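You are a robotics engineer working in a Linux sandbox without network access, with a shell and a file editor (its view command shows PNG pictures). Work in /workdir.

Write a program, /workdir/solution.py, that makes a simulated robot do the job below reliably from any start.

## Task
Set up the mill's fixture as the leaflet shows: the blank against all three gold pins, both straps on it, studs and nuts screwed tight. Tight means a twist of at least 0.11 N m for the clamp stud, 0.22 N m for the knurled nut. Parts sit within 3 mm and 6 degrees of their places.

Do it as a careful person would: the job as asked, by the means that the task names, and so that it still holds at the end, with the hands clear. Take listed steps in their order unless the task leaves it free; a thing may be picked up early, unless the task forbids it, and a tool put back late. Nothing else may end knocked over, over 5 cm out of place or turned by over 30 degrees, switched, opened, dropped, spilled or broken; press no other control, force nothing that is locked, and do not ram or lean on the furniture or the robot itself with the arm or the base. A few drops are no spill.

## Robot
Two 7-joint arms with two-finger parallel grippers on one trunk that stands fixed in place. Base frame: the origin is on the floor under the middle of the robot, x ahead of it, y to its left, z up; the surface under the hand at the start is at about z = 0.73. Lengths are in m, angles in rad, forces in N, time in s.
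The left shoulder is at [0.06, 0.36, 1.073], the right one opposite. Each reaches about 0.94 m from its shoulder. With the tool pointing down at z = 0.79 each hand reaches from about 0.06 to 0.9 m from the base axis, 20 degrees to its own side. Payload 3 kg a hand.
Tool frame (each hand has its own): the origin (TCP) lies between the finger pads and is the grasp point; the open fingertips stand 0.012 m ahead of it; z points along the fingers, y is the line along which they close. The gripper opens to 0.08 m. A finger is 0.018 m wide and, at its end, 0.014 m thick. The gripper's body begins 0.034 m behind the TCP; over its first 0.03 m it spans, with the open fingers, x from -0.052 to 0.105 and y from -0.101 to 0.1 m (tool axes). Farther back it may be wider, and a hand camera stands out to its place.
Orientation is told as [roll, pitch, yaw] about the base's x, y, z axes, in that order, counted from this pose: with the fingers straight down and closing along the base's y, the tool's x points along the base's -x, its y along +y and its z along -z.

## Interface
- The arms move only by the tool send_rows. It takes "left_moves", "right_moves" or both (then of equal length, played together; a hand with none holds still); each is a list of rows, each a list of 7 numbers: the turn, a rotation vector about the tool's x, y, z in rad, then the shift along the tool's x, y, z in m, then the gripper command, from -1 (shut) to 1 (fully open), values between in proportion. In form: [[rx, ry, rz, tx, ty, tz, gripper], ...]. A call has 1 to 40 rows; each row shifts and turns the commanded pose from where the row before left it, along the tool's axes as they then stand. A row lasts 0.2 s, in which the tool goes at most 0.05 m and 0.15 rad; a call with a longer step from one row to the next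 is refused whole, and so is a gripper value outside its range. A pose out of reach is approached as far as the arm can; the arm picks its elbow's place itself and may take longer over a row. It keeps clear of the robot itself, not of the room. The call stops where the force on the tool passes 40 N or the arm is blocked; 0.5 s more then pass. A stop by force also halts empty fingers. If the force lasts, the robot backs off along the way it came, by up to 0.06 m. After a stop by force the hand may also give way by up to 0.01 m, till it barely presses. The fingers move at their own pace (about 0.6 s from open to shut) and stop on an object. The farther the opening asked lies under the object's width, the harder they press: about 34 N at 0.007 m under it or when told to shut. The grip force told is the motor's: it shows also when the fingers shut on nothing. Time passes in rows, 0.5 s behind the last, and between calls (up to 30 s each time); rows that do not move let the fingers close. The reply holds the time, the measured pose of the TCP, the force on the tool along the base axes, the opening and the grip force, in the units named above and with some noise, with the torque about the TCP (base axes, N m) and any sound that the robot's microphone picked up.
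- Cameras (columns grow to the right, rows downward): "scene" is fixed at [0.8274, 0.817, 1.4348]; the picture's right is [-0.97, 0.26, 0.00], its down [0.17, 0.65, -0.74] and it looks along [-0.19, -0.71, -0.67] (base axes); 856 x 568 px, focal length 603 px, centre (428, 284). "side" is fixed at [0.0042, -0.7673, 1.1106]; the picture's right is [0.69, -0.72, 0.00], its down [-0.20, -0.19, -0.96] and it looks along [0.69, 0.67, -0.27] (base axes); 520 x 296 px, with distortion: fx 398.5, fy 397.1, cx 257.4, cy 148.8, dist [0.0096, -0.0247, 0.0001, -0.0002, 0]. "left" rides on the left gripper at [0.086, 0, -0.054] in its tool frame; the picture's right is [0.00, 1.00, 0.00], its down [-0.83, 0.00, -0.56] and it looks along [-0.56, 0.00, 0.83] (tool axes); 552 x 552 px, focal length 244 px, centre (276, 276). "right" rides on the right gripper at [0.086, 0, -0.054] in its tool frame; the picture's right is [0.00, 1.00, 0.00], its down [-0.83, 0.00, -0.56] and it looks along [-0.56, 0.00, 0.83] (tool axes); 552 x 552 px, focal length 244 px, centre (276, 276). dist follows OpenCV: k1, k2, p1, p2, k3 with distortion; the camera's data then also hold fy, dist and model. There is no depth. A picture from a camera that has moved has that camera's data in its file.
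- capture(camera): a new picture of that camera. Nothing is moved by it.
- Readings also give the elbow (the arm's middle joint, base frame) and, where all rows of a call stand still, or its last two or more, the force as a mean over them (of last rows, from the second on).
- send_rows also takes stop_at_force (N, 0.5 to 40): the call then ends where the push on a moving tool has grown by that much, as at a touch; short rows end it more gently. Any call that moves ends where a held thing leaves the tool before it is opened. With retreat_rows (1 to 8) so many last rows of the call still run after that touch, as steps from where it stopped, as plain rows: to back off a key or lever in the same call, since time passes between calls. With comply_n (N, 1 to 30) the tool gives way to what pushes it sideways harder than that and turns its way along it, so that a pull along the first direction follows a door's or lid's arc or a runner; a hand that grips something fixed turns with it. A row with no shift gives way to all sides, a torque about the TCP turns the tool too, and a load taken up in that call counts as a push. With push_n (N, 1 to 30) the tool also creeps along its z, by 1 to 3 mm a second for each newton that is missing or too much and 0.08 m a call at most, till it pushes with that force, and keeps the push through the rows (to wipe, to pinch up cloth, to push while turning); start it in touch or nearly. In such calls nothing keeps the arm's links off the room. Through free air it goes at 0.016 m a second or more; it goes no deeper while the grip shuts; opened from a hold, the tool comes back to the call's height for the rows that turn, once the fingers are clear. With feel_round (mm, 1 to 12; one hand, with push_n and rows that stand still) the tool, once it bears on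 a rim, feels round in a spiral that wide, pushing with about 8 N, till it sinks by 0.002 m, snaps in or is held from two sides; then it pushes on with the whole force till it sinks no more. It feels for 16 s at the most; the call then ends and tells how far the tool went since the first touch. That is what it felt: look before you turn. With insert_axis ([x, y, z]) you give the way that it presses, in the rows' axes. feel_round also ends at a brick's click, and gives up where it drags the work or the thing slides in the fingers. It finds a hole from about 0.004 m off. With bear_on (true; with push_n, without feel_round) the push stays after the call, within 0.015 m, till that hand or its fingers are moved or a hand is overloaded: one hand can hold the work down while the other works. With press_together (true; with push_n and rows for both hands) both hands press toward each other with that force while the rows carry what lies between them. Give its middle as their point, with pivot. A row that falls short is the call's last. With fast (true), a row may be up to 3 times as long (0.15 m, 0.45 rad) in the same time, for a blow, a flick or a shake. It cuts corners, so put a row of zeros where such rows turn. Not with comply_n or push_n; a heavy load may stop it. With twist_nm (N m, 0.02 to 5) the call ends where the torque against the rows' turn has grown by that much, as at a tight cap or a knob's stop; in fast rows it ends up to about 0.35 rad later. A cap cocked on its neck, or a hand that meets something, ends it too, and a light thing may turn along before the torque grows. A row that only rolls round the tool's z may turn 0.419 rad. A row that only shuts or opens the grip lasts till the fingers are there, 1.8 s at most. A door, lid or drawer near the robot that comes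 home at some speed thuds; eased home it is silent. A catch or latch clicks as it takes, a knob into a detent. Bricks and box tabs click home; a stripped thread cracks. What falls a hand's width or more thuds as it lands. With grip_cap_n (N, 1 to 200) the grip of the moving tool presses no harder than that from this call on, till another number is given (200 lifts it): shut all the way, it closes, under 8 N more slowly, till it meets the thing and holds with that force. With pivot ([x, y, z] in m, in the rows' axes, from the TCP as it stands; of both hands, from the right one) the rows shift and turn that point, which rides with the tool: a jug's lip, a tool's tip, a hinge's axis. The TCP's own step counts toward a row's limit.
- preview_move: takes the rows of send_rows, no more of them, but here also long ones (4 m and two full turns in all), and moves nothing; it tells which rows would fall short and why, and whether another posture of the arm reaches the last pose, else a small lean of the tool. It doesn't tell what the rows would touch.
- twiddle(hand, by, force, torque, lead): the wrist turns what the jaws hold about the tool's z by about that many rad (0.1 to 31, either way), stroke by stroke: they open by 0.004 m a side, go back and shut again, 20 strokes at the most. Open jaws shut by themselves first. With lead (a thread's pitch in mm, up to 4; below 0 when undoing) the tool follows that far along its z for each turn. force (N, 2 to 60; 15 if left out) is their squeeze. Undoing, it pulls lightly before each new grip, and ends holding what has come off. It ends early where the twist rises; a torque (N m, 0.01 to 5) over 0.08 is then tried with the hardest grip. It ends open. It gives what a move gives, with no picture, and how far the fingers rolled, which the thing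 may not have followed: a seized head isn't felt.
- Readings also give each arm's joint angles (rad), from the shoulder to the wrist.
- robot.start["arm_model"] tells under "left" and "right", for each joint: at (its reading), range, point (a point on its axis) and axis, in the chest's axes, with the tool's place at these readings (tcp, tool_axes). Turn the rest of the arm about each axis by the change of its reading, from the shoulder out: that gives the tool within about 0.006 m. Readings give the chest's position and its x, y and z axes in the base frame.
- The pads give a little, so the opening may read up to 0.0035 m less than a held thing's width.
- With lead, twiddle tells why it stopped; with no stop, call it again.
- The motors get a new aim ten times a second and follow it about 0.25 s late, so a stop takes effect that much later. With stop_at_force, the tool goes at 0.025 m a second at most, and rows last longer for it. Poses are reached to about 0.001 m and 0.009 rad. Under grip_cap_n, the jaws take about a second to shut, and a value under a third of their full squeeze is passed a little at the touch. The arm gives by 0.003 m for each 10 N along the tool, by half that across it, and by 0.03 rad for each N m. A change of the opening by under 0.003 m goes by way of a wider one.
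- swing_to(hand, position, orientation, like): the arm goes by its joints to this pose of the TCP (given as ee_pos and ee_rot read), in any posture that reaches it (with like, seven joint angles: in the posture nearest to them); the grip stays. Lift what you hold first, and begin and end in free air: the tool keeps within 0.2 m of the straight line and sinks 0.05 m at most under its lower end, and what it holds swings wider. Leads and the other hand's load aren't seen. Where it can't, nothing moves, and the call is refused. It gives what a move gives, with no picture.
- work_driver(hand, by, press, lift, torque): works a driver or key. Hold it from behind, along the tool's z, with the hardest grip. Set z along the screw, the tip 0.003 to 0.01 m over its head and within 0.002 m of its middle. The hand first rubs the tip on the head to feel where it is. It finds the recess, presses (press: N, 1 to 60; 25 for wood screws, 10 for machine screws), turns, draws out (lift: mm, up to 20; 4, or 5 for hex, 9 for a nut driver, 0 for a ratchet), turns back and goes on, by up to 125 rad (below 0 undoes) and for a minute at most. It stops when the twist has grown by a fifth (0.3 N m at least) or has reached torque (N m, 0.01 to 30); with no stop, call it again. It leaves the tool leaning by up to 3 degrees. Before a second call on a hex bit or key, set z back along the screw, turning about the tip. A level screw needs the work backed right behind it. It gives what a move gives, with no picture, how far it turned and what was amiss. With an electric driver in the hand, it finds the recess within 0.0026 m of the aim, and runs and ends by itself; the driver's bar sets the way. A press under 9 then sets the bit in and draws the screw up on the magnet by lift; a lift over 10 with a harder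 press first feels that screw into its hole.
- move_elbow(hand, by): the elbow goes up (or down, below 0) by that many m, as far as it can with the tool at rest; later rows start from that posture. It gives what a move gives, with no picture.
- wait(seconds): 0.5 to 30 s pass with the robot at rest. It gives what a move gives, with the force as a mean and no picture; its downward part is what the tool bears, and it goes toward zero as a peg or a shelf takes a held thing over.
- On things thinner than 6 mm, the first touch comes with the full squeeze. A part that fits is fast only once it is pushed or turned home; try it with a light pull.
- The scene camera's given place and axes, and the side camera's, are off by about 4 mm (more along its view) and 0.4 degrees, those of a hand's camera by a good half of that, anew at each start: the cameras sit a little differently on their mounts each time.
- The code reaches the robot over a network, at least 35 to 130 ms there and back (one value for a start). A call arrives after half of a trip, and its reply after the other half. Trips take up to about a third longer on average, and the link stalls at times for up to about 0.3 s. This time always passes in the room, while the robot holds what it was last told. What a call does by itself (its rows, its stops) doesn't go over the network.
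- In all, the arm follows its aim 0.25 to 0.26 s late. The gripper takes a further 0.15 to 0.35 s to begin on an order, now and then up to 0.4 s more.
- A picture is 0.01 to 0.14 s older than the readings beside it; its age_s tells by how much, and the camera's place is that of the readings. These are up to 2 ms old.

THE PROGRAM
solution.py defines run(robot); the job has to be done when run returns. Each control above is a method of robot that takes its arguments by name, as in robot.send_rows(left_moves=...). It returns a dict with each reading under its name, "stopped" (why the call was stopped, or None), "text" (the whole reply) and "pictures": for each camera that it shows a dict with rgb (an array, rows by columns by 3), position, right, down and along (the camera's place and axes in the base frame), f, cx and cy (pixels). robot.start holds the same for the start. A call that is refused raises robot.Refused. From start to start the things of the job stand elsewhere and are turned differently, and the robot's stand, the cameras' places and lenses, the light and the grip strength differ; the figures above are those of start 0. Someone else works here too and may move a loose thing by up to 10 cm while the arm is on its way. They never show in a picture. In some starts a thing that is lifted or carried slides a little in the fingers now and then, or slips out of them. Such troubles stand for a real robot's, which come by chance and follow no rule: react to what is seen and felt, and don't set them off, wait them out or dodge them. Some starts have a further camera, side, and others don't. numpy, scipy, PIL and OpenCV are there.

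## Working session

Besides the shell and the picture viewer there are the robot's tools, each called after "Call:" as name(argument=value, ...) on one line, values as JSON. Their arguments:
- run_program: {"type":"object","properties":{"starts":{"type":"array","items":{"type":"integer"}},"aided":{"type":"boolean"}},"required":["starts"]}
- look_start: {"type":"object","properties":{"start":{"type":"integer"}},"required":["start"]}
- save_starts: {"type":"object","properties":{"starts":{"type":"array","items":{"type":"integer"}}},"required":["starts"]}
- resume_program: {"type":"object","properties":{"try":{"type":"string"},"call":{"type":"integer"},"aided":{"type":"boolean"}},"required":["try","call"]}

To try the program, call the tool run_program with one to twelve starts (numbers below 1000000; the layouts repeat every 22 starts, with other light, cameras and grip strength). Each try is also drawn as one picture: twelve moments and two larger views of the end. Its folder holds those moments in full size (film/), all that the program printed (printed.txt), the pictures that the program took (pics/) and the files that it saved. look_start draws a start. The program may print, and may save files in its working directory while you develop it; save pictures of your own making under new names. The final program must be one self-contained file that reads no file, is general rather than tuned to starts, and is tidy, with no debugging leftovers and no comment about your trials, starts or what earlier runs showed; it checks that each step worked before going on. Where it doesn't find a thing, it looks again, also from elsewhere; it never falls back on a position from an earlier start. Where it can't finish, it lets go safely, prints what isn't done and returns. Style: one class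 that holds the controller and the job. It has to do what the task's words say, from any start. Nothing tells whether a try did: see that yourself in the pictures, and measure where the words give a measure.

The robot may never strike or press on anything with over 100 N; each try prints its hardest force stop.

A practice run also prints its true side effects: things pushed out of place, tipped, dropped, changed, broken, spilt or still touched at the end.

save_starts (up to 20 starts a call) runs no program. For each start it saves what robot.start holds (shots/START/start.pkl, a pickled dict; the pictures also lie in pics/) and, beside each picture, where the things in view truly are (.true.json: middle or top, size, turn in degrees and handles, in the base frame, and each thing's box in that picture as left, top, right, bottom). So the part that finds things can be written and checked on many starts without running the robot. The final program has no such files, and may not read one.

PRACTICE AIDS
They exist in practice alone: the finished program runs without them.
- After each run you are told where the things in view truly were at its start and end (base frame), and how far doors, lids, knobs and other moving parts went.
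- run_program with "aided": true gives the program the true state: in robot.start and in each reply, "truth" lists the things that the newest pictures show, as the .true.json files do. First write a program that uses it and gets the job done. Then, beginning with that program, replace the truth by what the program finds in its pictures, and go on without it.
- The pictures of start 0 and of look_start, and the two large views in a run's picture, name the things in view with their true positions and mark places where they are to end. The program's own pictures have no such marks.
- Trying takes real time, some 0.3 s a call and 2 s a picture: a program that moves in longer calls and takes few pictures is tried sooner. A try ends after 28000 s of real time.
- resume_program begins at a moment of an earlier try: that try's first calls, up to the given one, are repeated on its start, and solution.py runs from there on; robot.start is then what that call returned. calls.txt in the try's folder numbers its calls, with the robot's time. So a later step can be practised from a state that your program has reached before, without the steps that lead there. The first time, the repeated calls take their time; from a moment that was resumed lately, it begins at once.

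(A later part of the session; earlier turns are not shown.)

```bash
cd /workdir && ls && cat tmp/L && tmp/L 018_start9 | head -60
```

```text
dev
pics
runs
shots
solution.py
src
start0
tmp
#!/bin/bash
# L run [from-pattern] : condensed log
grep -v -E "  travel|\.\. send_rows \{'(stop_at_force|twist_nm)[^}]*\} \| stopped in row [0-9]+ \([a-z]+ hand\): the (force on the tool changed|torque grew)" /workdir/runs/$1/log.txt | awk '{ $3=""; $4=""; print }' | sed -E 's/stopped in row.*(changed by|grew by).*/STOP/; s/  +/ /g' | sed -n "/${2:-.}/,\$p" | cut -c1-${W:-170}
281 573.0 resumed /workdir/runs/016_start9/0281_cp.z
281 573.0 wide tray [579.91 279.28 740.82] tilt 0 0.80
281 573.0 narrow tray [ 679.83 -335.72 743.82] tilt 0 0.75
281 573.0 blank [ 529.86 -211.76 744.82] tilt 0 0.78
281 573.0 strap [ 501.45 -465.32 737.82] tilt 0 0.79
281 573.0 strap [ 590.81 -313.15 737.82] tilt 0 0.78
281 573.0 block [562.68 -92.28 796.82] tilt 0 0.69
281 573.0 nut [ 693.15 -362.46 753.32] tilt 0 0.79
281 573.0 nut [ 692.14 -441.52 753.32] tilt 0 0.77
281 573.0 post [614.49 106.77 805.82] tilt 0 0.84
281 573.0 post [ 614.73 -147.23 805.82] tilt 0 0.77
281 573.0 pin [648.24 -50.2 800.82] tilt 0 0.78
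281 573.0 pin [648.18 9.8 800.82] tilt 0 0.77
281 573.0 pin [630.85 48.28 800.82] tilt 0 0.74
281 573.0 button [614.66 -68.03 791.82] tilt 0 0.83
281 573.0 button [600.57 27.56 791.82] tilt 0 0.80
281 573.0 button [628.57 27.58 791.82] tilt 0 0.69
281 573.0 stud [614.52 72.77 822.82] tilt 0 0.60
281 573.0 stud [ 614.7 -113.23 822.82] tilt 0 0.59
281 573.0 ball [562.54 54.72 803.76] tilt 0 0.58
281 573.0 washer [ 680.04 -243.27 753.32] tilt 0 0.68
281 573.0 washer [ 679.98 -289.31 753.32] tilt 0 0.68
281 573.0 MOVE blank left final risk 1.96 grasp 0.45 50 [ 1.82 0. 28.67] tilts [10. 10.] from [ 529.86 -211.76 730.82] to [615.81 -19.13 804.82] shift [0. 0. 0.]
289 592.3 search blank []
289 592.3 inspect blank [ 529.86 -211.76 744.82] 0.04 -> 0 None strays []
295 605.6 search blank [0.82]
295 605.6 inspect blank [ 529.86 -211.76 744.82] 0.16 -> 0.82 [ 529.82 -212.19 744.82] tilt 0 strays []
301 621.2 search blank []
301 621.2 inspect blank [ 529.82 -212.19 744.82] 0.04 -> 0 None strays []
326 659.1 search blank [0.83, 0.43, 0.41, 0.34]
333 688.2 search blank []
333 688.2 inspect blank [ 530.1 -212.4 744.82] 0.04 -> 0 None strays []
358 730.4 search blank [0.76, 0.29]
365 758.0 search blank []
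365 758.0 inspect blank [ 529.71 -212.23 744.82] 0.04 -> 0 None strays []
365 758.0 TROUBLE a blank cannot be found
```

```bash
cd /workdir && wc -l src/* && cat src/g_act* src/h_job*
```

```text
   86 src/a2_kinds.py
  106 src/a_head.py
   79 src/b2_grasp.py
  163 src/b_hand.py
   98 src/c_cal.py
  333 src/d_see.py
  170 src/e_plan.py
  149 src/f_arm.py
  336 src/g_act.py
   81 src/h_job.py
 1601 total

    # Finding a part again

    def survey(self, point, distance):
        """Pictures of a point from three sides."""
        reach = {hand: np.linalg.norm(point - self.shoulder[hand]) - 0.1 * (hand == self.active) for hand in HANDS}
        hand, views = min(reach, key=reach.get), []
        for yaw in (1.3, 0, -1.3):
            self.travel(hand, self.viewpoint(hand, point, 0, yaw, distance), 80)
            views.append(self.look(hand))
            keep_view("survey", views[-1])  #D
        return views

    def inspect(self, part, point, radius, distance):
        """Looks for a part round a point, and for those of its neighbours that are no longer where they were."""
        views = self.survey(point, distance)
        strays = [(other, other.pose) for other in self.loose() if other is not part and other.pose is not None
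                  and np.linalg.norm(middle_of(other) - point) < 0.1
                  and self.match(views, other.shape, other.pose) < LIKELY]
        part.pose, part.score = None, 0
        self.search([part], views, self.area_round(point, radius), thorough=True)
        log("inspect", part.name, point * 1000, radius, "->", part.score, *describe(part), "strays", [o.name for o, _ in strays])  #D
        for other, pose in strays:
            other.pose, other.score, other.inspected = None, 0, False
            self.search([other], views, self.area_round(point, 0.14), thorough=True)
            log("stray", other.name, other.score, *describe(other))  #D
            if other.score < CLEAR:
                other.pose = pose

    def area_round(self, point, radius):
        corners = np.round(self.cells(point + [[-radius], [radius]], AREA)[:, ::-1]).clip(0, GRID)
        return (corners * CELL + [AREA[0], AREA[2]]).T.ravel()

    def find(self, part, point):
        """Finds a part and its exact pose: near a point, else round about, else anywhere on the table."""
        for attempt in range(4):
            if point is not None:
                self.inspect(part, point, 0.035, 0.17)
                if part.score > CLEAR - 0.04 * attempt:
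                    part.inspected = True
                    return
            if attempt == 0 and point is not None:
                self.inspect(part, point, 0.16, 0.28)
            elif attempt < 3:
                self.search_table(part, (0, 0.9, -0.9)[attempt])
            point = None if part.pose is None else middle_of(part)
        raise RuntimeError(f"a {part.name} cannot be found")

    def search_table(self, part, yaw):
        hands = sorted(HANDS, key=lambda hand: hand != self.active)
        views = [view for hand in hands for view in self.sweep(hand, yaw)]
        part.pose, part.score = None, 0
        self.search([part], views, thorough=True)

    # Taking and leaving

    def grab(self, move, force=200):
        """Comes down over a part that is seen to be there and shuts the fingers; tells whether they hold it."""
        hand, part, grasp = move.hand, move.part, move.grasp
        opening = grasp.width + 2 * TAKING_GAP
        if not self.travel(hand, shifted(move.source @ grasp.pose, HOVER * UP), opening):
            return False
        view = self.look(hand)
        turns = part.shape.folds or abs(move.source[2, 2]) < 0.9
        seen = self.fit([view], part.shape, move.source, (0.004, 0.004, 1e-5, 1e-4, 1e-4, 0.1 if turns else 1e-4),
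                        (7, 4, 2, 1.5))
        score, agrees = self.match([view], part.shape, seen), apart(part.shape, seen, move.source) < 4 * MM
        keep_view("hover_" + part.name, view, name_=part.name, prior=move.source, pose=seen)  #D
        log("hover", part.name, "score", score, "moved", (seen - move.source)[:3, 3] * 1000, apart(part.shape, seen, move.source) * 1000)  #D
        if score < 0.15 or not (part.inspected or agrees and score > LIKELY):
            return False
        part.pose = seen if agrees else move.source
        tool = part.pose @ grasp.pose
        self.straight(hand, shifted(tool, (HOVER - 0.012) * UP))
        touched = self.straight(hand, tool, stop_at_force=4)
        log("down", (self.tool(hand) - tool)[:3, 3] * 1000, self.state[hand + "_ft_force"])  #D
        if self.tool(hand)[2, 3] - tool[2, 3] < 3 * MM:
            if touched:
                self.rise(hand, 0.7 * MM)
            self.grip(hand, 0, grip_cap_n=force)
            log("gripped", self.width(hand), grasp.width, self.state[hand + "_ft_force"], self.state[hand + "_finger_force"])  #D
            if self.holds(hand) and (grasp.rough or self.grips_as_planned(move)):
                part.held = np.linalg.solve(self.tool(hand), part.pose)
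                part.held[1, 3] -= carry(part.held, part.shape.middle)[1]
                return True
        self.let_go(hand, opening)
        return False

    def take(self, move):
        """Grips a part and lifts it; tells whether it is in the hand."""
        hand = move.hand
        if not self.grab(move):
            return False
        if move.shift.any():
            self.rise(hand, 2 * MM)
            self.straight(hand, shifted(self.aim[hand], move.shift), stop_at_force=15)
        if not self.rise(hand, 0.03, stop_at_force=15) and self.holds(hand):
            log("lifted", self.width(hand), self.state[hand + "_ft_force"])  #D
            self.carrying = move
            return True
        self.let_go(hand, move.grasp.width + 2 * TAKING_GAP)
        return False

    def holds(self, hand):
        return 3 < self.width(hand) and self.opening[hand] == 0

    def grips_as_planned(self, move):
        return -3.5 < self.width(move.hand) - move.grasp.width < 1.5

    def let_go(self, hand, opening):
        self.grip(hand, opening, grip_cap_n=200)
        self.carrying = None
        self.rise(hand, HOVER, stop_at_force=15)

    def check_hold(self, move):
        """Measures how the part sits between the fingers; tells whether that is still as it was gripped."""
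        part, view, tool = move.part, self.look(move.hand), self.tool(move.hand)
        pose = self.track([view], part.shape, tool @ part.held, tool[:3, [2, 0, 1]], 0.0002)
        held = np.linalg.solve(tool, pose)
        slide = np.linalg.norm(carry(held, part.shape.middle) - carry(part.held, part.shape.middle))
        twist = np.linalg.norm(rotvec(held[:3, :3] @ part.held[:3, :3].T))
        keep_view("held_" + part.name, view, name_=part.name, prior=tool @ part.held, pose=pose, tool=tool)  #D
        log("held", part.name, "edges", self.edge_match([view], part.shape, tool @ part.held)[0], self.edge_match([view], part.shape, pose)[0], "shift", (carry(held, part.shape.middle) - carry(part.held, part.shape.middle)) * 1000, "turn", np.degrees(twist), "w", self.width(move.hand), "SLID" * int(slide > 2.5 * MM or twist > 0.07))  #D
        part.held = held
        return slide < 2.5 * MM and twist < 0.07 and self.grips_as_planned(move)

    def leave(self, move):
        """Brings the held part to its goal and lets go of it there; tells whether it got there."""
        hand, part, goal = move.hand, move.part, move.goal
        target = self.as_seen(hand, shifted(move.target, goal.shift))
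        thread = goal.final and SCREWS.get(part.name)
        if thread:
            target = self.wound_back(hand, target @ np.linalg.inv(part.held), target) @ part.held
        allowed = goal.depth + 4 * MM if thread else goal.drop + 3 * MM if goal.depth else np.inf

        def tool_at(height):
            return shifted(target, height * UP) @ np.linalg.inv(part.held)

        def short():
            return (self.tool(hand) @ part.held - target)[2, 3]

        for attempt in range(3):
            if not self.travel(hand, tool_at(goal.depth + 0.025), load=part) or not self.holds(hand):
                return False
            if not self.check_hold(move) and goal.final:
                return False
            self.straight(hand, tool_at(goal.depth + 0.013))
            self.straight(hand, tool_at(goal.depth + 0.006))
            self.straight(hand, tool_at(goal.drop or -6 * MM), stop_at_force=goal.push)
            log("touch", short() * 1000, (self.tool(hand) - tool_at(0))[:2, 3] * 1000, self.state[hand + "_ft_force"])  #D
            if self.holds(hand) and (short() > allowed or thread and attempt):
                self.send(hand, [self.aim[hand]] * 2, push_n=max(goal.push, 8), feel_round=3,
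                          insert_axis=(-self.aim[hand][2, :3]).tolist())
                log("felt", short() * 1000, (self.tool(hand) - tool_at(0))[:2, 3] * 1000, self.state[hand + "_ft_force"])  #D
            if not self.holds(hand):
                return False
            if short() < allowed and (not thread or self.start_thread(hand, target)):
                break
            self.rise(hand, goal.depth + 0.02 - short(), stop_at_force=15)
        else:
            return False
        if thread:
            self.screw_home(move, target, short())
            self.tighten(hand, part.name, target)
        elif goal.final and part.name == "blank":
            self.bed_blank(hand)
        elif goal.drop and short() < goal.drop - 2 * MM:
            self.rise(hand, goal.drop - 2 * MM - short())
        part.pose = move.target
        self.let_go(hand, thread.width + 2 * TAKING_GAP if thread else move.grasp.width + 2 * goal.gap)
        return True

    def set_down(self, move):
        """Leaves the held part in the open, or else where it came from."""
        part, maps, side = move.part, self.height_maps(move.part), HANDS.index(move.hand)
        choices = [(5, move.source, station([move.source], shift=move.shift))]
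        for place in self.stopovers(part, part.shape.rests[:2], maps):
            risks, turns = self.rate(place, [move.grasp], maps)
            choices.append((risks[side, 0], place.poses[turns[side, 0]], place))
        _, target, goal = min(choices, key=lambda choice: choice[0])
        log("SET DOWN", part.name, target[:3, 3] * 1000)  #D
        return self.leave(Record(**vars(move) | dict(goal=goal, target=target)))

    def drag_clear(self, part):
        """Pinches a part that cannot be taken where it lies, and drags it into the open."""
        move = self.plan_drag(part)
        log("DRAG", part.name, move and (move.hand, move.risk, move.grasp.width, move.shift * 1000))  #D
        if not move:
            raise RuntimeError(f"no grip takes a {part.name} to its place")
        if self.grab(move, force=12):
            self.straight(move.hand, shifted(self.aim[move.hand], move.shift + MM * UP), 0.005, stop_at_force=10)
            part.pose = self.tool(move.hand) @ part.held
            self.let_go(move.hand, move.grasp.width + 2 * TAKING_GAP)
        self.find(part, middle_of(part))

    # Screwing and bedding

    def wound_back(self, hand, tool, axis):
        """A tool pose turned back about an upright axis, as far as the wrist goes."""
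        angle = ROLL_SPAN + SIDE[hand] * (MID_ROLL - self.posture(hand, tool[None]).roll[0])
        return swung(tool, axis[:3, 3], angle * UP)

    def start_thread(self, hand, axis):
        """Turns a stud or nut under a light push; tells whether it then stands a light pull."""
        poses = [swung(self.aim[hand], axis[:3, 3], -angle * UP) for angle in np.linspace(0, 2 * ROLL_SPAN, 39)[1:]]
        self.send(hand, poses, push_n=6, twist_nm=0.15)
        brief(self, hand, "started")  #D
        return self.holds(hand) and self.rise(hand, 7 * MM, stop_at_force=8) and self.holds(hand)

    def wind_back(self, hand, axis, height, opening):
        """Opens the fingers, rolls the wrist back for a whole stroke and centres the hand on an axis."""
        start = self.wound_back(hand, frame(axis[:3, 3] + height * UP, DOWN_POSE), axis)
        start = start @ frame(axes=turn(z=ROLL_SPAN - STROKE / 2))
        turned = (rotvec(start[:3, :3].T @ self.aim[hand][:3, :3])[2] + 0.1) % (2 * np.pi) - 0.1
        self.grip(hand, opening)
        self.straight(hand, start @ frame(axes=turn(z=turned)))
        self.send(hand, [self.aim[hand] @ frame(axes=turn(z=-angle)) for angle in np.linspace(0, turned, 16)[1:]])

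    def screw_home(self, move, axis, height):
        """Runs a started stud or nut down with a grip that slips at the seat."""
        hand, thread = move.hand, SCREWS[move.part.name]
        while height > -LEAD:
            self.wind_back(hand, axis, max(height, 0) + move.grasp.pose[2, 3], move.grasp.width + 2 * TAKING_GAP)
            self.grip(hand, 0, grip_cap_n=thread.clutch)
            stroke = [self.aim[hand] @ frame(UP * LEAD * angle / (2 * np.pi), turn(z=angle))
                      for angle in np.linspace(0, STROKE, 15)[1:]]
            stopped = self.send(hand, stroke, twist_nm=0.09)
            brief(self, hand, "stroke %.1f" % (height * 1000))  #D
            height -= LEAD * STROKE / (2 * np.pi)
            if stopped and height < LEAD:
                break

    def tighten(self, hand, name, axis):
        """Tightens a stud or nut by its knurl."""
        thread = SCREWS[name]
        self.wind_back(hand, axis, (self.aim[hand] - axis)[2, 3], thread.width + 2 * TAKING_GAP)
        self.straight(hand, shifted(self.aim[hand], UP * (thread.knurl - (self.aim[hand] - axis)[2, 3])),
                      stop_at_force=4) and self.rise(hand, MM)
        for torque in thread.torques:
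            self.grip(hand, 0, grip_cap_n=200)
            brief(self, hand, "knurl")  #D
            if abs(self.width(hand) - thread.width) > 4:
                break
            self.note(hand, self.robot.twiddle(hand=hand, by=6, force=30, torque=torque, lead=LEAD / MM))
            if "torque" in (self.state["stopped"] or ""):
                return
        self.let_go(hand, thread.width + 2 * TAKING_GAP)
        raise RuntimeError(f"a {name} does not come tight")

    def bed_blank(self, hand):
        """Slides the held blank till the pins stop it, then eases off so that they stand upright against it."""
        axes, stops = self.plate[hand][:3, :3], np.zeros(3)
        for index, way in enumerate(axes.T[:2]):
            self.straight(hand, shifted(self.aim[hand], 10 * MM * way), 0.8 * MM, stop_at_force=5)
            stops[index] = self.tool(hand)[:3, 3] @ way - PIN_PLAY
            brief(self, hand, "slid")  #D
            self.straight(hand, shifted(self.aim[hand], -2 * PIN_PLAY * way))
        for _ in range(10):
            tool = self.tool(hand)
            error = axes @ ((stops - tool[:3, 3] @ axes) * [1, 1, 0])
            askew = np.arctan(axes[:, 1] @ tool[:3, 1] / (axes[:, 0] @ tool[:3, 1]))
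            log("creep", error * 1000, askew * 1000)  #D
            if np.linalg.norm(error) < 0.2 * MM and abs(askew) < 0.003:
                break
            step = error * min(1, 0.4 * MM / (np.linalg.norm(error) + 1e-9))
            self.send(hand, [shifted(swung(self.aim[hand], tool[:3, 3], -np.clip(askew, -0.004, 0.004) * UP), step)])

    # Checking

    def as_seen(self, hand, pose):
        """A pose near the fixture, as one hand measures it."""
        return self.plate[hand] @ np.linalg.solve(self.fixture, pose)

    def locate(self, part, views):
        """The pose of a part that is seen in or just over its place, else None."""
        hand, shape = views[0].hand, part.shape
        place = self.as_seen(hand, min(part.goal.poses, key=lambda pose: apart(shape, pose, part.pose)))
        if part.name in SHIFTABLE:
            fits = [self.track(views, shape, place)]
        else:
            fits = [self.fit(views, shape, shifted(place, height * UP), (0.0007, 0.0007, 0.003, 1e-4, 1e-4, 1e-4))
                    for height in (0, 0.5 * part.goal.depth, part.goal.depth)]
        scores = [self.edge_match(views, shape, pose)[0] - 0.05 * (pose is not fits[0]) for pose in fits]
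        seen = fits[np.argmax(scores)]
        keep_view("placed_" + part.name, views[-1], name_=part.name, prior=place, pose=seen)  #D
        log("placed", part.name, len(views), "edges", np.array(scores), "off", (seen - place)[:3, 3] * 1000, np.degrees(rotvec(seen[:3, :3] @ place[:3, :3].T)[2]))  #D
        return self.fixture @ np.linalg.solve(self.plate[hand], seen) if max(scores) > 0.33 else None

    def sits_right(self, part, pose):
        if part.name == "blank":
            pins = carry(np.linalg.solve(pose, self.fixture), np.c_[PINS, np.zeros(3)] * MM) / MM
            gaps = (np.abs(pins[:, :2]) - (60, 25)).max(1) - 8
            log("gaps", gaps)  #D
            return gaps.max() < 0.4 and np.linalg.norm((pose - self.fixture)[:2, 3]) < 2.8 * MM
        place = min(part.goal.poses, key=lambda place: apart(part.shape, place, pose))
        twist = np.linalg.norm(rotvec(pose[:3, :3] @ place[:3, :3].T))
        return np.linalg.norm((pose - place)[:3, 3]) < 2.2 * MM and twist < 0.055

    def confirm(self, part, views=None):
        """Makes sure by sight that a part sits in its place; else sets it right, or notes it as loose."""
        seen = views and self.locate(part, views)
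        for _ in range(4):
            if seen is None or not self.sits_right(part, seen):
                seen = self.locate(part, self.survey(middle_of(part), 0.18))
            if seen is None:
                part.goal = None
                return self.find(part, middle_of(part))
            if self.sits_right(part, seen):
                return None
            part.pose, part.inspected = seen, True
            if part.name not in SHIFTABLE:
                part.goal = None
                return None
            self.reseat(part)
        raise RuntimeError(f"a {part.name} does not stay in its place")

    def reseat(self, part):
        """Shifts the blank or a strap back to its place without lifting it."""
        move = self.plan(part, [part.goal])
        log("RESEAT", part.name, move and move.goal.final)  #D
        if move and move.goal.final and self.grab(move):
            tool = self.as_seen(move.hand, shifted(move.target, move.goal.shift / 2)) @ np.linalg.inv(part.held)
            self.straight(move.hand, tool, 2 * MM, stop_at_force=12)
            if part.name == "blank":
                self.bed_blank(move.hand)
            part.pose = move.target
            self.let_go(move.hand, move.grasp.width + 2 * LEAVING_GAP)

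    def review(self):
        """Checks that the blank and the straps have kept their places."""
        views = self.survey(self.fixture[:3, 3] + 0.045 * UP, 0.2)
        for part in self.parts:
            if part.name in SHIFTABLE:
                self.confirm(part, views)
                if part.goal is None:
                    raise RuntimeError(f"a {part.name} has left its place")

    # The job

    def loose(self):
        return [part for part in self.parts if part.shape.faces and part.goal is None]

    def carry_out(self, move):
        """Takes a part to the move's goal, and finds it again if that goes wrong."""
        hand, part = move.hand, move.part
        log("MOVE", part.name, hand, "final" if move.goal.final else "relay", "risk", move.risk, "grasp", move.grasp.risk, move.grasp.width, move.grasp.pose[:3, 3] * 1000, "tilts", np.degrees(np.arccos([-(pose @ move.grasp.pose)[2, 2] for pose in (move.source, move.target)])), "from", move.source[:3, 3] * 1000, "to", move.target[:3, 3] * 1000, "shift", move.shift * 1000)  #D
        if not self.take(move):
            part.misses += 1
            self.find(part, middle_of(part))
            return
        part.inspected, part.misses, part.score = False, 0, 1
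        arrived = self.leave(move)
        if not arrived and self.holds(hand) and self.set_down(move):
            self.find(part, middle_of(part))
            return
        if not arrived:
            log("LOST", part.name)  #D
            part.pose = self.tool(hand) @ part.held
            self.let_go(hand, move.grasp.width + 2 * TAKING_GAP)
        if move.goal.final and np.linalg.norm((part.pose - move.target)[:2, 3]) < 0.03:
            part.goal = move.goal
            self.confirm(part, [self.look(hand)] if arrived and part.name != "blank" else None)
            if not arrived and part.name in SCREWS:
                part.goal = None
        elif not arrived:
            self.find(part, middle_of(part) * [1, 1, 0] + (self.table + 0.03) * UP)

    def install(self, name, goals):
        """Brings all parts of one sort to their places, the hardest to handle first."""
        for _ in range(6 + 6 * len(goals)):
            checkpoint(self)  #D
            loose = [part for part in self.loose() if part.name == name]
            if not loose:
                return
            if name == "nut":
                self.review()
            for part in loose:
                if part.pose is None:
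                    self.find(part, None)
                elif not part.inspected and (part.score < CLEAR or part.pose[2, 2] < 0.999):
                    self.find(part, middle_of(part))
            free = [goal for goal in goals if not any(
                part.goal and np.array_equal(part.goal.poses, goal.poses) for part in self.parts)]
            moves = [move for part in loose if part.misses < 3 and (move := self.plan(part, free))]
            if moves:
                self.carry_out(max(moves, key=lambda move: move.risk))
            elif not loose[0].inspected:
                self.find(loose[0], middle_of(loose[0]))
            else:
                loose[0].misses = 0
                self.drag_clear(loose[0])
        raise RuntimeError(f"a {name} does not go into its place")

    def work(self):
        try:
            resumed(self)  #D
            self.get_bearings()
            for p in self.parts: log(p.name, *describe(p), p.score)  #D
            for name, steps in itertools.groupby(STEPS, lambda step: step[0]):
                self.install(name, [self.goal(*step) for step in steps])
            self.review()
            print("The fixture is set up.")
            log("DONE")  #D
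        except (RuntimeError, self.robot.Refused) as trouble:
            log("TROUBLE", trouble)  #D
            print(f"Not finished: {trouble}. Still loose: {', '.join(part.name for part in self.loose()) or 'nothing'}.")
            if self.carrying:
                self.set_down(self.carrying)
        if self.active:
            self.park(self.active)


def run(robot):
    cv2.setNumThreads(1)
    job = FixtureJob(robot)
    attach(job)  #D
    job.work()
```

```bash
cd /workdir && cat src/a_head.py src/a2_kinds.py src/b_hand.py src/b2_grasp.py
```

```text
"""Sets up the milling fixture as its leaflet shows.

The hand cameras are calibrated on the fixture's holes, and the parts are found by fitting their
outlines to several pictures. Each part is then carried to its place, by way of a free spot on the
table where one grip cannot do it, and every step is checked by touch and by sight.
Lengths are in metres; the tables of shapes are in millimetres.
"""
import functools
import itertools
from types import SimpleNamespace as Record

import cv2
import numpy as np
from scipy.spatial.transform import Rotation
import sys; sys.path.insert(0, "/workdir/dev"); from dbg import *  #D

MM = 0.001
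QUARTER = np.pi / 2
UP = np.array([0.0, 0.0, 1.0])
DOWN_POSE = np.diag([-1.0, 1.0, -1.0])
HANDS = ("left", "right")
SIDE = {"left": 1, "right": -1}
WOOD, GREY, BLACK, GOLD, BLUE, RED = 1, 2, 4, 8, 16, 32


def turn(x=0.0, y=0.0, z=0.0):
    """The matrix of a rotation vector."""
    return cv2.Rodrigues(np.array([x, y, z], float))[0]


def rotvec(matrix):
    return Rotation.from_matrix(matrix).as_rotvec()


def frame(place=(0.0, 0.0, 0.0), axes=np.eye(3)):
    pose = np.eye(4)
    pose[:3, :3], pose[:3, 3] = axes, place
    return pose


def carry(pose, points):
    """Points of a frame, told in its parent's axes."""
    return points @ pose[:3, :3].T + pose[:3, 3]


def shifted(pose, shift):
    return frame(pose[:3, 3] + shift, pose[:3, :3])


def swung(pose, point, rotation):
    """A pose turned by a rotation vector about a point."""
    return frame(point, turn(*rotation)) @ shifted(pose, -point)


def unit(vectors):
    return vectors / (np.linalg.norm(vectors, axis=-1, keepdims=True) + 1e-12)


def circle(radius, z, x=0.0, y=0.0, corners=24):
    angle = np.linspace(0, 2 * np.pi, corners, endpoint=False)
    return np.c_[x + radius * np.cos(angle), y + radius * np.sin(angle), np.full(corners, z)] * MM


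def oblong(x0, x1, y0, y1, z):
    return np.array([[x0, y0, z], [x1, y0, z], [x1, y1, z], [x0, y1, z]]) * MM


def piece(colour, *layers):
    """A convex body through level outlines, from the lowest to the highest."""
    return Record(colour=colour, points=np.vstack(layers), foot=layers[0], top=layers[-1])


def rod(colour, radius, z0, z1, x=0.0, y=0.0):
    return piece(colour, circle(radius, z0, x, y), circle(radius, z1, x, y))


def bevelled(colour, radius, z0, z1, bevel=0.7):
    return piece(colour, circle(radius - bevel, z0), circle(radius, z0 + bevel),
                 circle(radius, z1 - bevel), circle(radius - bevel, z1))


def spigot(colour, radius, length, x=0.0):
    return piece(colour, circle(0.62 * radius, 0, x), circle(radius, 2.7, x), circle(radius, length, x))


def box(colour, x0, x1, y0, y1, z0, z1):
    return piece(colour, oblong(x0, x1, y0, y1, z0), oblong(x0, x1, y0, y1, z1))


def globe(colour, radius, z):
    return piece(colour, *(circle(radius * np.cos(a), z + radius * np.sin(a))
                           for a in np.linspace(-1.5, 1.5, 11)))


# The fixture's frame: x ahead, y to the left, the origin on the plate under the blank's middle.
PINS = [(33.6, 30), (33.6, -30), (16.3, 68.5)]
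BUTTONS = [(0, -47.8), (14, 47.8), (-14, 47.8)]
STUDS = [(0, 93), (0, -93)]
POSTS = [(0, 127), (0, -127)]
BALL = (-52, 75)
BLOCK = (-52, -72)
PLATE_MARKS = ([(*p, 9.5) for p in PINS] + [(*p, 6.4) for p in BUTTONS + POSTS + [BALL]]
               + [(*p, 5.3) for p in STUDS] + [(-52, -60, 4.4), (-52, -84, 4.4)]
               + [(x, y, 5.0) for x in (60, -58) for y in (18, -18)])
PLATE_HEIGHT, TABLE_GUESS = 0.060, 0.73
CAMERA_MOUNT = frame((0.086, 0, -0.0545), np.array([[0, -0.826, -0.563], [1, 0, 0], [0, -0.563, 0.826]]))
FIXTURE = [box(GREY, -96, 96, -96, 96, -60, -39), box(GREY, -108, -96, -26, -10, -60, -42),
           box(GREY, -75, 75, -150, 150, -24, 0)]
PLATE = Record(pieces=[], holes=[circle(r, 0, x, y) for x, y, r in PLATE_MARKS], middle=np.zeros(3))

UPRIGHT, INVERTED, LYING = turn(), turn(x=np.pi), turn(y=np.pi / 2)
SIDEWAYS = [turn(x=np.pi / 2), turn(x=-np.pi / 2)]
PEG_RESTS = [UPRIGHT, LYING, INVERTED]
SLOT = np.vstack([circle(6, 14, 7)[np.r_[18:24, 0:7]], circle(6, 14, -7)[6:19]])


def face(width, z0, z1, half=0, stations=(0, -5, 5), pose=np.eye(4), least=6, risk=0.0):
    """Where the fingers can close along y on a part: the patch they meet, and the least of it that holds."""
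    return Record(width=width, z0=z0, z1=z1, half=half, stations=stations, pose=pose, least=least, risk=risk)


def kind(colour, pieces, rests, count, faces=(), folds=0, holes=()):
    """A sort of part, with its origin under its middle.

    rests: the ways it can lie; folds: its symmetry about z (0 for a round part).
    """
    points = np.vstack([body.points for body in pieces])
    return Record(colour=colour, pieces=pieces, rests=rests, count=count, faces=faces, folds=folds,
                  holes=holes, points=points, middle=(points.max(0) + points.min(0)) / 2)


KINDS = {
    "wide tray": kind(GREY, [box(GREY, -82, 82, -102, 102, 0, 20)], [UPRIGHT], 1, folds=2),
    "narrow tray": kind(GREY, [box(GREY, -34.5, 34.5, -122.5, 122.5, 0, 12),
                               *(rod(0, radius, z, z + 7, 1.5, y) for y in (93.5, 47.5)
                                 for radius, z in ((8, 12), (4, 19)))], [UPRIGHT], 1, folds=2),
    "blank": kind(GREY, [box(GREY, -60, 60, -25, 25, 0, 28)], [UPRIGHT, SIDEWAYS[0]], 1,
                  [face(50, 0, 28, 60, (0, -9, 9, -22, 22, -38, 38), least=8)], folds=2),
    "strap": kind(BLACK, [piece(BLACK, oblong(-50, 50, -15, 15, 0), oblong(-50, 50, -15, 15, 6.5),
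                                oblong(-28, 50, -15, 15, 14))], [UPRIGHT, INVERTED, *SIDEWAYS], 2,
                  [face(30, 0, 14, 48, (0, -16, 16, -32, 32))], folds=1, holes=[SLOT]),
    "block": kind(RED, [spigot(0, 4, 10, -12), spigot(0, 4, 10, 12), box(RED, -21, 21, -11, 11, 10, 28),
                        box(GREY, -9, 9, -9, 9, 28, 32)], [UPRIGHT, SIDEWAYS[0], LYING, INVERTED], 1,
                  [face(22, 10, 28, 21, (0, -12, 12)), face(42, 10, 28, 11, pose=frame(axes=turn(z=QUARTER)))],
                  folds=2),
    "nut": kind(GOLD, [bevelled(GOLD, 11, 0, 7), bevelled(GOLD, 17.1, 7, 21)],
                [*PEG_RESTS, turn(y=0.6), turn(y=1.15)], 2, [face(34, 7, 21, stations=[0])], holes=[circle(5.8, 21)]),
    "post": kind(BLUE, [spigot(BLUE, 5.5, 12), bevelled(BLUE, 9.8, 12, 54)], PEG_RESTS, 2, [face(20, 12, 54)]),
    "pin": kind(GOLD, [spigot(GOLD, 5.5, 12), bevelled(GOLD, 7.8, 12, 44, 1)], PEG_RESTS, 3, [face(16, 12, 43)]),
    "button": kind(BLACK, [spigot(BLACK, 5.5, 12), bevelled(BLACK, 8.8, 12, 26)], PEG_RESTS, 3, [face(18, 12, 26)]),
    "stud": kind(GREY, [spigot(0, 5, 10), rod(GREY, 10, 10, 45),
                        piece(GREY, circle(5, 45), circle(5, 82.5), circle(3.5, 84))], [UPRIGHT, LYING], 2,
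                 [face(10, 55, 82, stations=[0]), face(20, 10, 45, stations=[0], risk=0.3)]),
    "ball": kind(GREY, [spigot(0, 5.5, 12), bevelled(GREY, 9, 12, 24.6), rod(0, 3.2, 24.6, 35), globe(GREY, 7.9, 42)],
                 [UPRIGHT, LYING], 1, [face(18, 12, 24), face(16, 38, 46, stations=[0], least=8, risk=1.0)]),
    "washer": kind(GREY, [bevelled(GREY, 13, 0, 5, 0.5)], [UPRIGHT], 2, [face(26, 0, 5, stations=[0], least=3)],
                   holes=[circle(6, 5)]),
}
PEGS = ("button", "pin", "post", "ball", "block")
SHIFTABLE = ("blank", "strap")

# The grip that slips at the seat, the knurl's width and the height to grip it at, and the torques to try.
SCREWS = {"stud": Record(clutch=16, width=20, knurl=50.5 * MM, torques=(0.2, 0.2, 0.17, 0.15)),
          "nut": Record(clutch=10, width=34, knurl=18 * MM, torques=(0.34, 0.34, 0.3, 0.27))}
LEAD, STROKE = 1.5 * MM, 5.7
PIN_PLAY = 0.9 * MM

# The leaflet's steps: the part, its place on the fixture, its yaw, and how deep it goes in or on.
STEPS = ([("stud", (*p, -10), 0, 10) for p in STUDS] + [("button", (*p, -12), 0, 12) for p in BUTTONS]
         + [("pin", (*p, -12), 0, 12) for p in PINS] + [("post", (*p, -12), 0, 12) for p in POSTS]
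         + [("block", (*BLOCK, -10), QUARTER, 10), ("ball", (*BALL, -12), 0, 12),
            ("blank", (1.2, 1.1, 14), QUARTER, 18)]
         + [("strap", (*p, 42), QUARTER * np.sign(p[1]), 32) for p in STUDS]
         + [("washer", (*p, 56), 0, 18) for p in STUDS] + [("nut", (*p, 61), 0, 13) for p in STUDS])

CELL = 2.5 * MM
AREA = (0.32, 1.04, -0.70, 0.74)
GRID = (288, 576)
LIKELY, CLEAR, SURE = 0.28, 0.45, 0.55

# Clearances round the hand, as (beside, above, the cost of falling short of them).
MARGINS = [(1.25 * MM, 0.8 * MM, np.inf), (2.5 * MM, 1.5 * MM, 1.0), (5 * MM, 3 * MM, 0.3), (10 * MM, 5 * MM, 0.1)]
TILTS = np.radians([side * angle for angle in (0, 10, 20, 30, 38, 45, 52, 60, 90, 128, 142, 180)
                    for side in (1, -1)])
SPINS = 36
MID_ROLL, ROLL_SPAN = -0.785, 2.6
TAKING_GAP, LEAVING_GAP = 4, 2.5
LIMITS = {"stud": dict(tilt=0), "nut": dict(tilt=0), "washer": dict(drop=7 * MM, push=8),
          "blank": dict(offset=0, shift=np.array([-3.5, -3.5, 0]) * MM), **{name: dict(push=14) for name in PEGS}}
DETOUR = 1.2
HOVER = 0.055
BOWL = np.vstack([circle(65 * np.sin(a), -65 * np.cos(a), corners=12) for a in (0.3, 0.7, 1.1, 1.5)])


def hand_boxes(width):
    """The gripper as boxes (x0, x1, y0, y1, z0, z1 in the tool's frame) at an opening in mm."""
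    finger = [(-9, 9, 0, 14, -9, 12), (-10, 10, 7, 20, -18, -9), (-11, 11, 10, 26, -34, -18)]
    boxes = [(x0, x1, *sorted((side * (width / 2 + y0), side * (width / 2 + y1))), z0, z1)
             for x0, x1, y0, y1, z0, z1 in finger for side in (1, -1)]
    return boxes + [(-19, 19, -102, 102, -48, -34), (-25, 25, -104, 104, -66, -48),
                    (-32, 32, -104, 104, -100, -66), (-53, -30, -17, 17, -89, -46),
                    (72, 95, -16, 16, -88, -48), (95, 109, -16, 16, -88, -56), (30, 75, -6, 6, -92, -68),
                    (-60, 60, -60, 60, -150, -108), (-48, 48, -48, 48, -215, -150)]


def project(view, points):
    """Pixel positions (column, row) of points, and their depths."""
    local = (points - view.place) @ view.axes
    depth = np.maximum(local[..., 2], 0.01)
    return local[..., :2] * (view.f / depth)[..., None] + view.centre, depth


def on_level(view, pixels, z):
    """Where the rays through pixels meet the level z."""
    rays = np.c_[(pixels - view.centre) / view.f, np.ones(len(pixels))] @ view.axes.T
    return view.place + rays * ((z - view.place[2]) / np.minimum(rays[:, 2], -0.05))[:, None]


def sample(image, pixels, smooth=False, outside=0):
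    """An image's values at pixel positions, given as rows x columns x 2."""
    return cv2.remap(image, pixels.astype(np.float32), None,
                     cv2.INTER_LINEAR if smooth else cv2.INTER_NEAREST,
                     borderMode=cv2.BORDER_CONSTANT, borderValue=outside)


def paint(image, pixels, value):
    """Fills the convex hull of pixel positions."""
    hull = cv2.convexHull(np.round(np.clip(pixels, -4000, 4000) * 8).astype(np.int32))
    cv2.fillConvexPoly(image, hull, value, shift=3)


def disc(radius):
    return cv2.getStructuringElement(cv2.MORPH_ELLIPSE, (2 * round(radius) + 1,) * 2)


def slopes(view, points, normals):
    """How many pixels each point moves along its normal in the picture for a metre in the room."""
    pixels, depth = project(view, points)
    along = ((pixels - view.centre) * normals).sum(1) / view.f
    return (np.c_[normals, -along] * (view.f / depth)[:, None]) @ view.axes.T


def robust_step(jacobian, gaps, weights, stiffness, pull, scale):
    """A Gauss-Newton step that discounts outliers; stiffness and pull tell what is known before."""
    step = np.zeros(jacobian.shape[1])
    for width in (4 * scale, 2 * scale, scale, scale):
        w = weights / (1 + ((gaps - jacobian @ step) / width) ** 2)
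        step = np.linalg.solve(jacobian.T @ (jacobian * w[:, None]) + stiffness,
                               jacobian.T @ (w * gaps) + stiffness @ pull)
    return step


def find_edges(view, points, normals, reach, colours=None):
    """How far along its normal each outline point's edge lies in the picture, and how sure that is."""
    steps = np.arange(-reach - 2, reach + 2.01, 0.5)
    lines = project(view, points)[0][:, None] + normals[:, None] * steps[:, None]
    values = sample(view.rgb, lines, True).astype(np.float32)
    change = np.linalg.norm(values[:, 2:] - values[:, :-2], axis=2)
    change /= np.sqrt(values[:, 1:-1].mean(2) + 10)
    middle = change[:, 3:-3]
    merit = np.sqrt(middle) * (middle >= change[:, 2:-4]) * (middle >= change[:, 4:-2])
    merit *= np.exp(-0.5 * (steps[4:-4] / reach) ** 2)
    if colours is not None:
        own = ((sample(view.labels, lines) & colours[:, None]) > 0).astype(np.float32)
        merit *= 1 + (own[:, :-8] + own[:, 1:-7] - own[:, 7:-1] - own[:, 8:]).clip(-0.5, 2)
    rows, best = np.arange(len(points)), merit.argmax(1)
    before, peak, after = (change[rows, best + k] for k in (2, 3, 4))
    offset = 0.25 * (after - before) / np.maximum(2 * peak - before - after, 1e-3)
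    return steps[best + 4] + offset.clip(-0.5, 0.5), (merit[rows, best] > 0) * peak ** 2 / (peak ** 2 + 1)


def edge_field(rgb):
    """At each pixel the direction of the edge, as a doubled angle, weighted by how clear it is."""
    image = np.sqrt(cv2.GaussianBlur(rgb.astype(np.float32), (0, 0), 0.7) + 10)
    dx, dy = cv2.Sobel(image, -1, 1, 0), cv2.Sobel(image, -1, 0, 1)
    xx, yy, xy = (np.einsum("ijk,ijk->ij", a, b) for a, b in ((dx, dx), (dy, dy), (dx, dy)))
    field = np.dstack([xx - yy, 2 * xy]) / (xx + yy + 5)[..., None]
    return np.round(cv2.GaussianBlur(field, (0, 0), 0.7) * 127).astype(np.int8)


def trace(view, loop, spacing):
    """Evenly spaced points on a convex loop, their pixels, and their outward normals in the picture."""
    loop = np.vstack([loop, loop[:1]])
    pixels = project(view, loop)[0]
    sides = pixels[1:] - pixels[:-1]
    lengths = np.hypot(*sides.T) + 1e-6
    ends = np.cumsum(lengths)
    count = int(min(max(ends[-1] / spacing, 8), 90))
    at = (np.arange(count) + 0.5) * (ends[-1] / count)
    side = np.searchsorted(ends, at)
    back = ((ends[side] - at) / lengths[side])[:, None]
    normals = sides[:, ::-1] / lengths[:, None] * [1, -1]
    normals *= np.sign((normals * pixels[1:] * lengths[:, None]).sum())
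    return Record(points=loop[side + 1] + (loop[side] - loop[side + 1]) * back,
                  pixels=pixels[side + 1] - sides[side] * back, normals=normals[side],
                  fence=normals, limits=(normals * pixels[1:]).sum(1))


def outline(view, shape, pose, spacing=3):
    """The edges that a part shows to a camera: points, normals, colours within and weights."""
    eye = (view.place - pose[:3, 3]) @ pose[:3, :3]
    hulls = []
    for body in shape.pieces:
        points = carry(pose, body.points)
        order = cv2.convexHull(project(view, points)[0].astype(np.float32), returnPoints=False)
        hulls.append(trace(view, points[order[:, 0]], spacing))
    loops = [(trace(view, carry(pose, hole), spacing), None, 0, 0.8) for hole in shape.holes
             if eye[2] > hole[0, 2]]
    for body, hull in zip(shape.pieces, hulls):
        loops.append((hull, body, body.colour, 1.0 if body.colour else 0.5))
        above = eye[2] > body.top[0, 2]
        if len(body.points) < 100 and (above or eye[2] < body.foot[0, 2]):
            loops.append((trace(view, carry(pose, body.top if above else body.foot), spacing), body, 0, 0.4))
    rows = []
    for loop, body, colour, weight in loops:
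        row = np.empty((len(loop.points), 7))
        row[:, :3], row[:, 3:5], row[:, 5], row[:, 6] = loop.points, loop.normals, colour, weight
        for other, around in zip(shape.pieces, hulls):
            if body is not None and other is not body:
                within = (loop.pixels @ around.fence.T - around.limits).max(1) < 0.7
                in_front = (eye[2] > other.foot[0, 2] if other.foot[0, 2] > body.foot[0, 2]
                            else eye[2] < other.top[0, 2])
                row[within, 6] *= 0 if in_front else 0.5
        rows.append(row[row[:, 6] > 0])
    rows = np.vstack(rows)
    return rows[:, :3], rows[:, 3:5], rows[:, 5].astype(np.uint8), rows[:, 6]


def colour_spots(shape, axes):
    """Points on the upper side of a part turned by axes, which show its colour from all around."""
    spots = []
    for body in shape.pieces:
        if body.colour == shape.colour:
            points = body.points @ axes.T
            middle = (points.max(0) + points.min(0)) / 2
            upper = points[points[:, 2] > middle[2] + 0.4 * (points[:, 2].max() - middle[2])]
            upper = middle + (upper[::-(-len(upper) // 7)] - middle) * [0.7, 0.7, 0.9]
            spots += [upper, middle + (upper - middle) * [0.75, 0.75, 1]]
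    return np.vstack(spots)


def settled(shape, pose):
    """The pose with a small lean taken out, or None if the part leans clearly."""
    axes = pose[:3, :3]
    if shape.folds:
        nearest = axes[:, np.abs(axes[2]).argmax()]
        lean, limit = np.cross(nearest * np.sign(nearest[2]), UP), 0.055
    elif abs(axes[2, 2]) > 0.7:
        lean, limit = np.cross(axes[:, 2] * np.sign(axes[2, 2]), UP), 0.13
    else:
        lean, limit = np.cross(axes[:, 2], unit(axes[:, 2] * [1, 1, 0])), 0.13
    if np.linalg.norm(lean) > limit:
        return None
    axes = turn(*lean) @ axes
    return frame(carry(pose, shape.middle) - axes @ shape.middle, axes)


@functools.cache
def hand_points(width):
    """Points on the gripper's skin at an opening in mm; all but the fingers are taken a little larger."""
    boxes = np.array(hand_boxes(width), float).reshape(-1, 3, 2)
    boxes[6:] += [-2, 2]
    points = []
    for index, bounds in enumerate(boxes):
        spacing = 7 if index < 6 else 11 if bounds[2, 1] > -60 else 20
        ticks = [np.linspace(low, high, int(np.ceil((high - low) / spacing)) + 1) for low, high in bounds]
        grid = np.stack(np.meshgrid(*ticks), -1).reshape(-1, 1, 3)
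        buried = ((grid > boxes[..., 0]) & (grid < boxes[..., 1])).all(2).any(1)
        points.append(grid[~buried & (grid[:, 0, 2] > bounds[2, 0] - (index < 6)), 0])
    return np.vstack(points) * MM


@functools.cache
def grasps_of(name):
    """The ways to hold a sort of part: tool poses in its frame, each with its width and its risk."""
    shape, grasps = KINDS[name], {}
    low, high = shape.points.min(0) - MM, shape.points.max(0) + MM
    for face in shape.faces:
        span = face.z1 - face.z0
        patch = np.mgrid[-face.half:face.half + 0.1, 0:1, face.z0 + 0.5:face.z1].reshape(3, -1).T * MM
        body = hand_points(face.width)[hand_points(face.width)[:, 2] < -31 * MM]
        heights = np.linspace(face.z0 + min(7, span / 2), face.z1 - min(4, span / 2), 2 + span // 14)
        for tilt, x, z, depth, flip in itertools.product(TILTS, face.stations, heights, (0, 4, 7, 10.5),
                                                         (0, np.pi) if shape.folds == 1 else (0,)):
            axes = turn(y=tilt) @ DOWN_POSE @ turn(z=flip)
            tcp = np.array([x, 0, z]) * MM - axes[:, 2] * depth * MM
            on_pad = (patch - tcp) @ axes / MM
            contact = ((np.abs(on_pad[:, 0]) < 8.5) & (np.abs(on_pad[:, 2] - 1.5) < 9.7)).sum()
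            contact /= 17 if face.half else 1
            pose = face.pose @ frame(tcp, axes)
            points = carry(pose, body)
            if contact >= face.least and not ((points > low) & (points < high)).all(1).any():
                risk = (face.risk + 1.2 * min(abs(tilt), 1) + 1.5 * max(1 - contact / min(14, span), 0) ** 2
                        + abs(x) / (face.half or 15) + 0.01 * abs(on_pad[:, 2].mean()))
                grasps[face.width, tilt, flip, *np.round(tcp / (2 * MM))] = Record(
                    pose=pose, width=face.width, risk=risk, tilt=abs(tilt), offset=abs(x), rough=False)
    return list(grasps.values())


def pinches_of(part):
    """Rough grips across a part as it lies, from all sides, good enough to drag it."""
    points, pinches = carry(part.pose, part.shape.points), []
    for yaw, tilt in itertools.product(np.arange(0, 2 * np.pi, np.pi / 12), (0, 0.5, -0.5, 0.9, -0.9)):
        level = turn(z=yaw)
        low, high = (points @ level).min(0), (points @ level).max(0)
        width = 2 * round((high[1] - low[1]) / (2 * MM))
        z = max(low[2] + (2.5 + 12.6 * np.cos(tilt) + 9 * abs(np.sin(tilt))) * MM, high[2] - 0.028)
        for offset in (0, 0.2, -0.2, 0.4, -0.4) if width <= 80 - 2 * TAKING_GAP else ():
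            tcp = np.r_[(low + high)[:2] / 2 + [offset * (high - low)[0] + 7 * MM * np.sin(tilt), 0], z]
            pose = np.linalg.solve(part.pose, frame(level @ tcp, level @ turn(y=tilt) @ DOWN_POSE))
            pinches.append(Record(pose=pose, width=width, risk=abs(tilt) + 3 * abs(offset) + width / 40,
                                  tilt=0, offset=0, rough=True))
    return pinches


def middle_of(part):
    return carry(part.pose, part.shape.middle)


def apart(shape, pose, other):
    """How far any point of a part moves from one pose to another."""
    return np.linalg.norm(carry(pose, shape.points) - carry(other, shape.points), axis=1).max()


def spun(pose, count):
    """A pose turned about its own z in so many equal steps."""
    return np.array([pose @ frame(axes=turn(z=2 * np.pi * step / count)) for step in range(count)])


def station(poses, **traits):
    """A place where a hand takes or leaves a part, with all the poses that are alike there."""
    usual = dict(final=False, tilt=np.inf, offset=np.inf, risk=0, depth=0, push=4, drop=0, gap=TAKING_GAP,
                 shift=np.zeros(3))
    return Record(poses=poses, **usual | traits)
```

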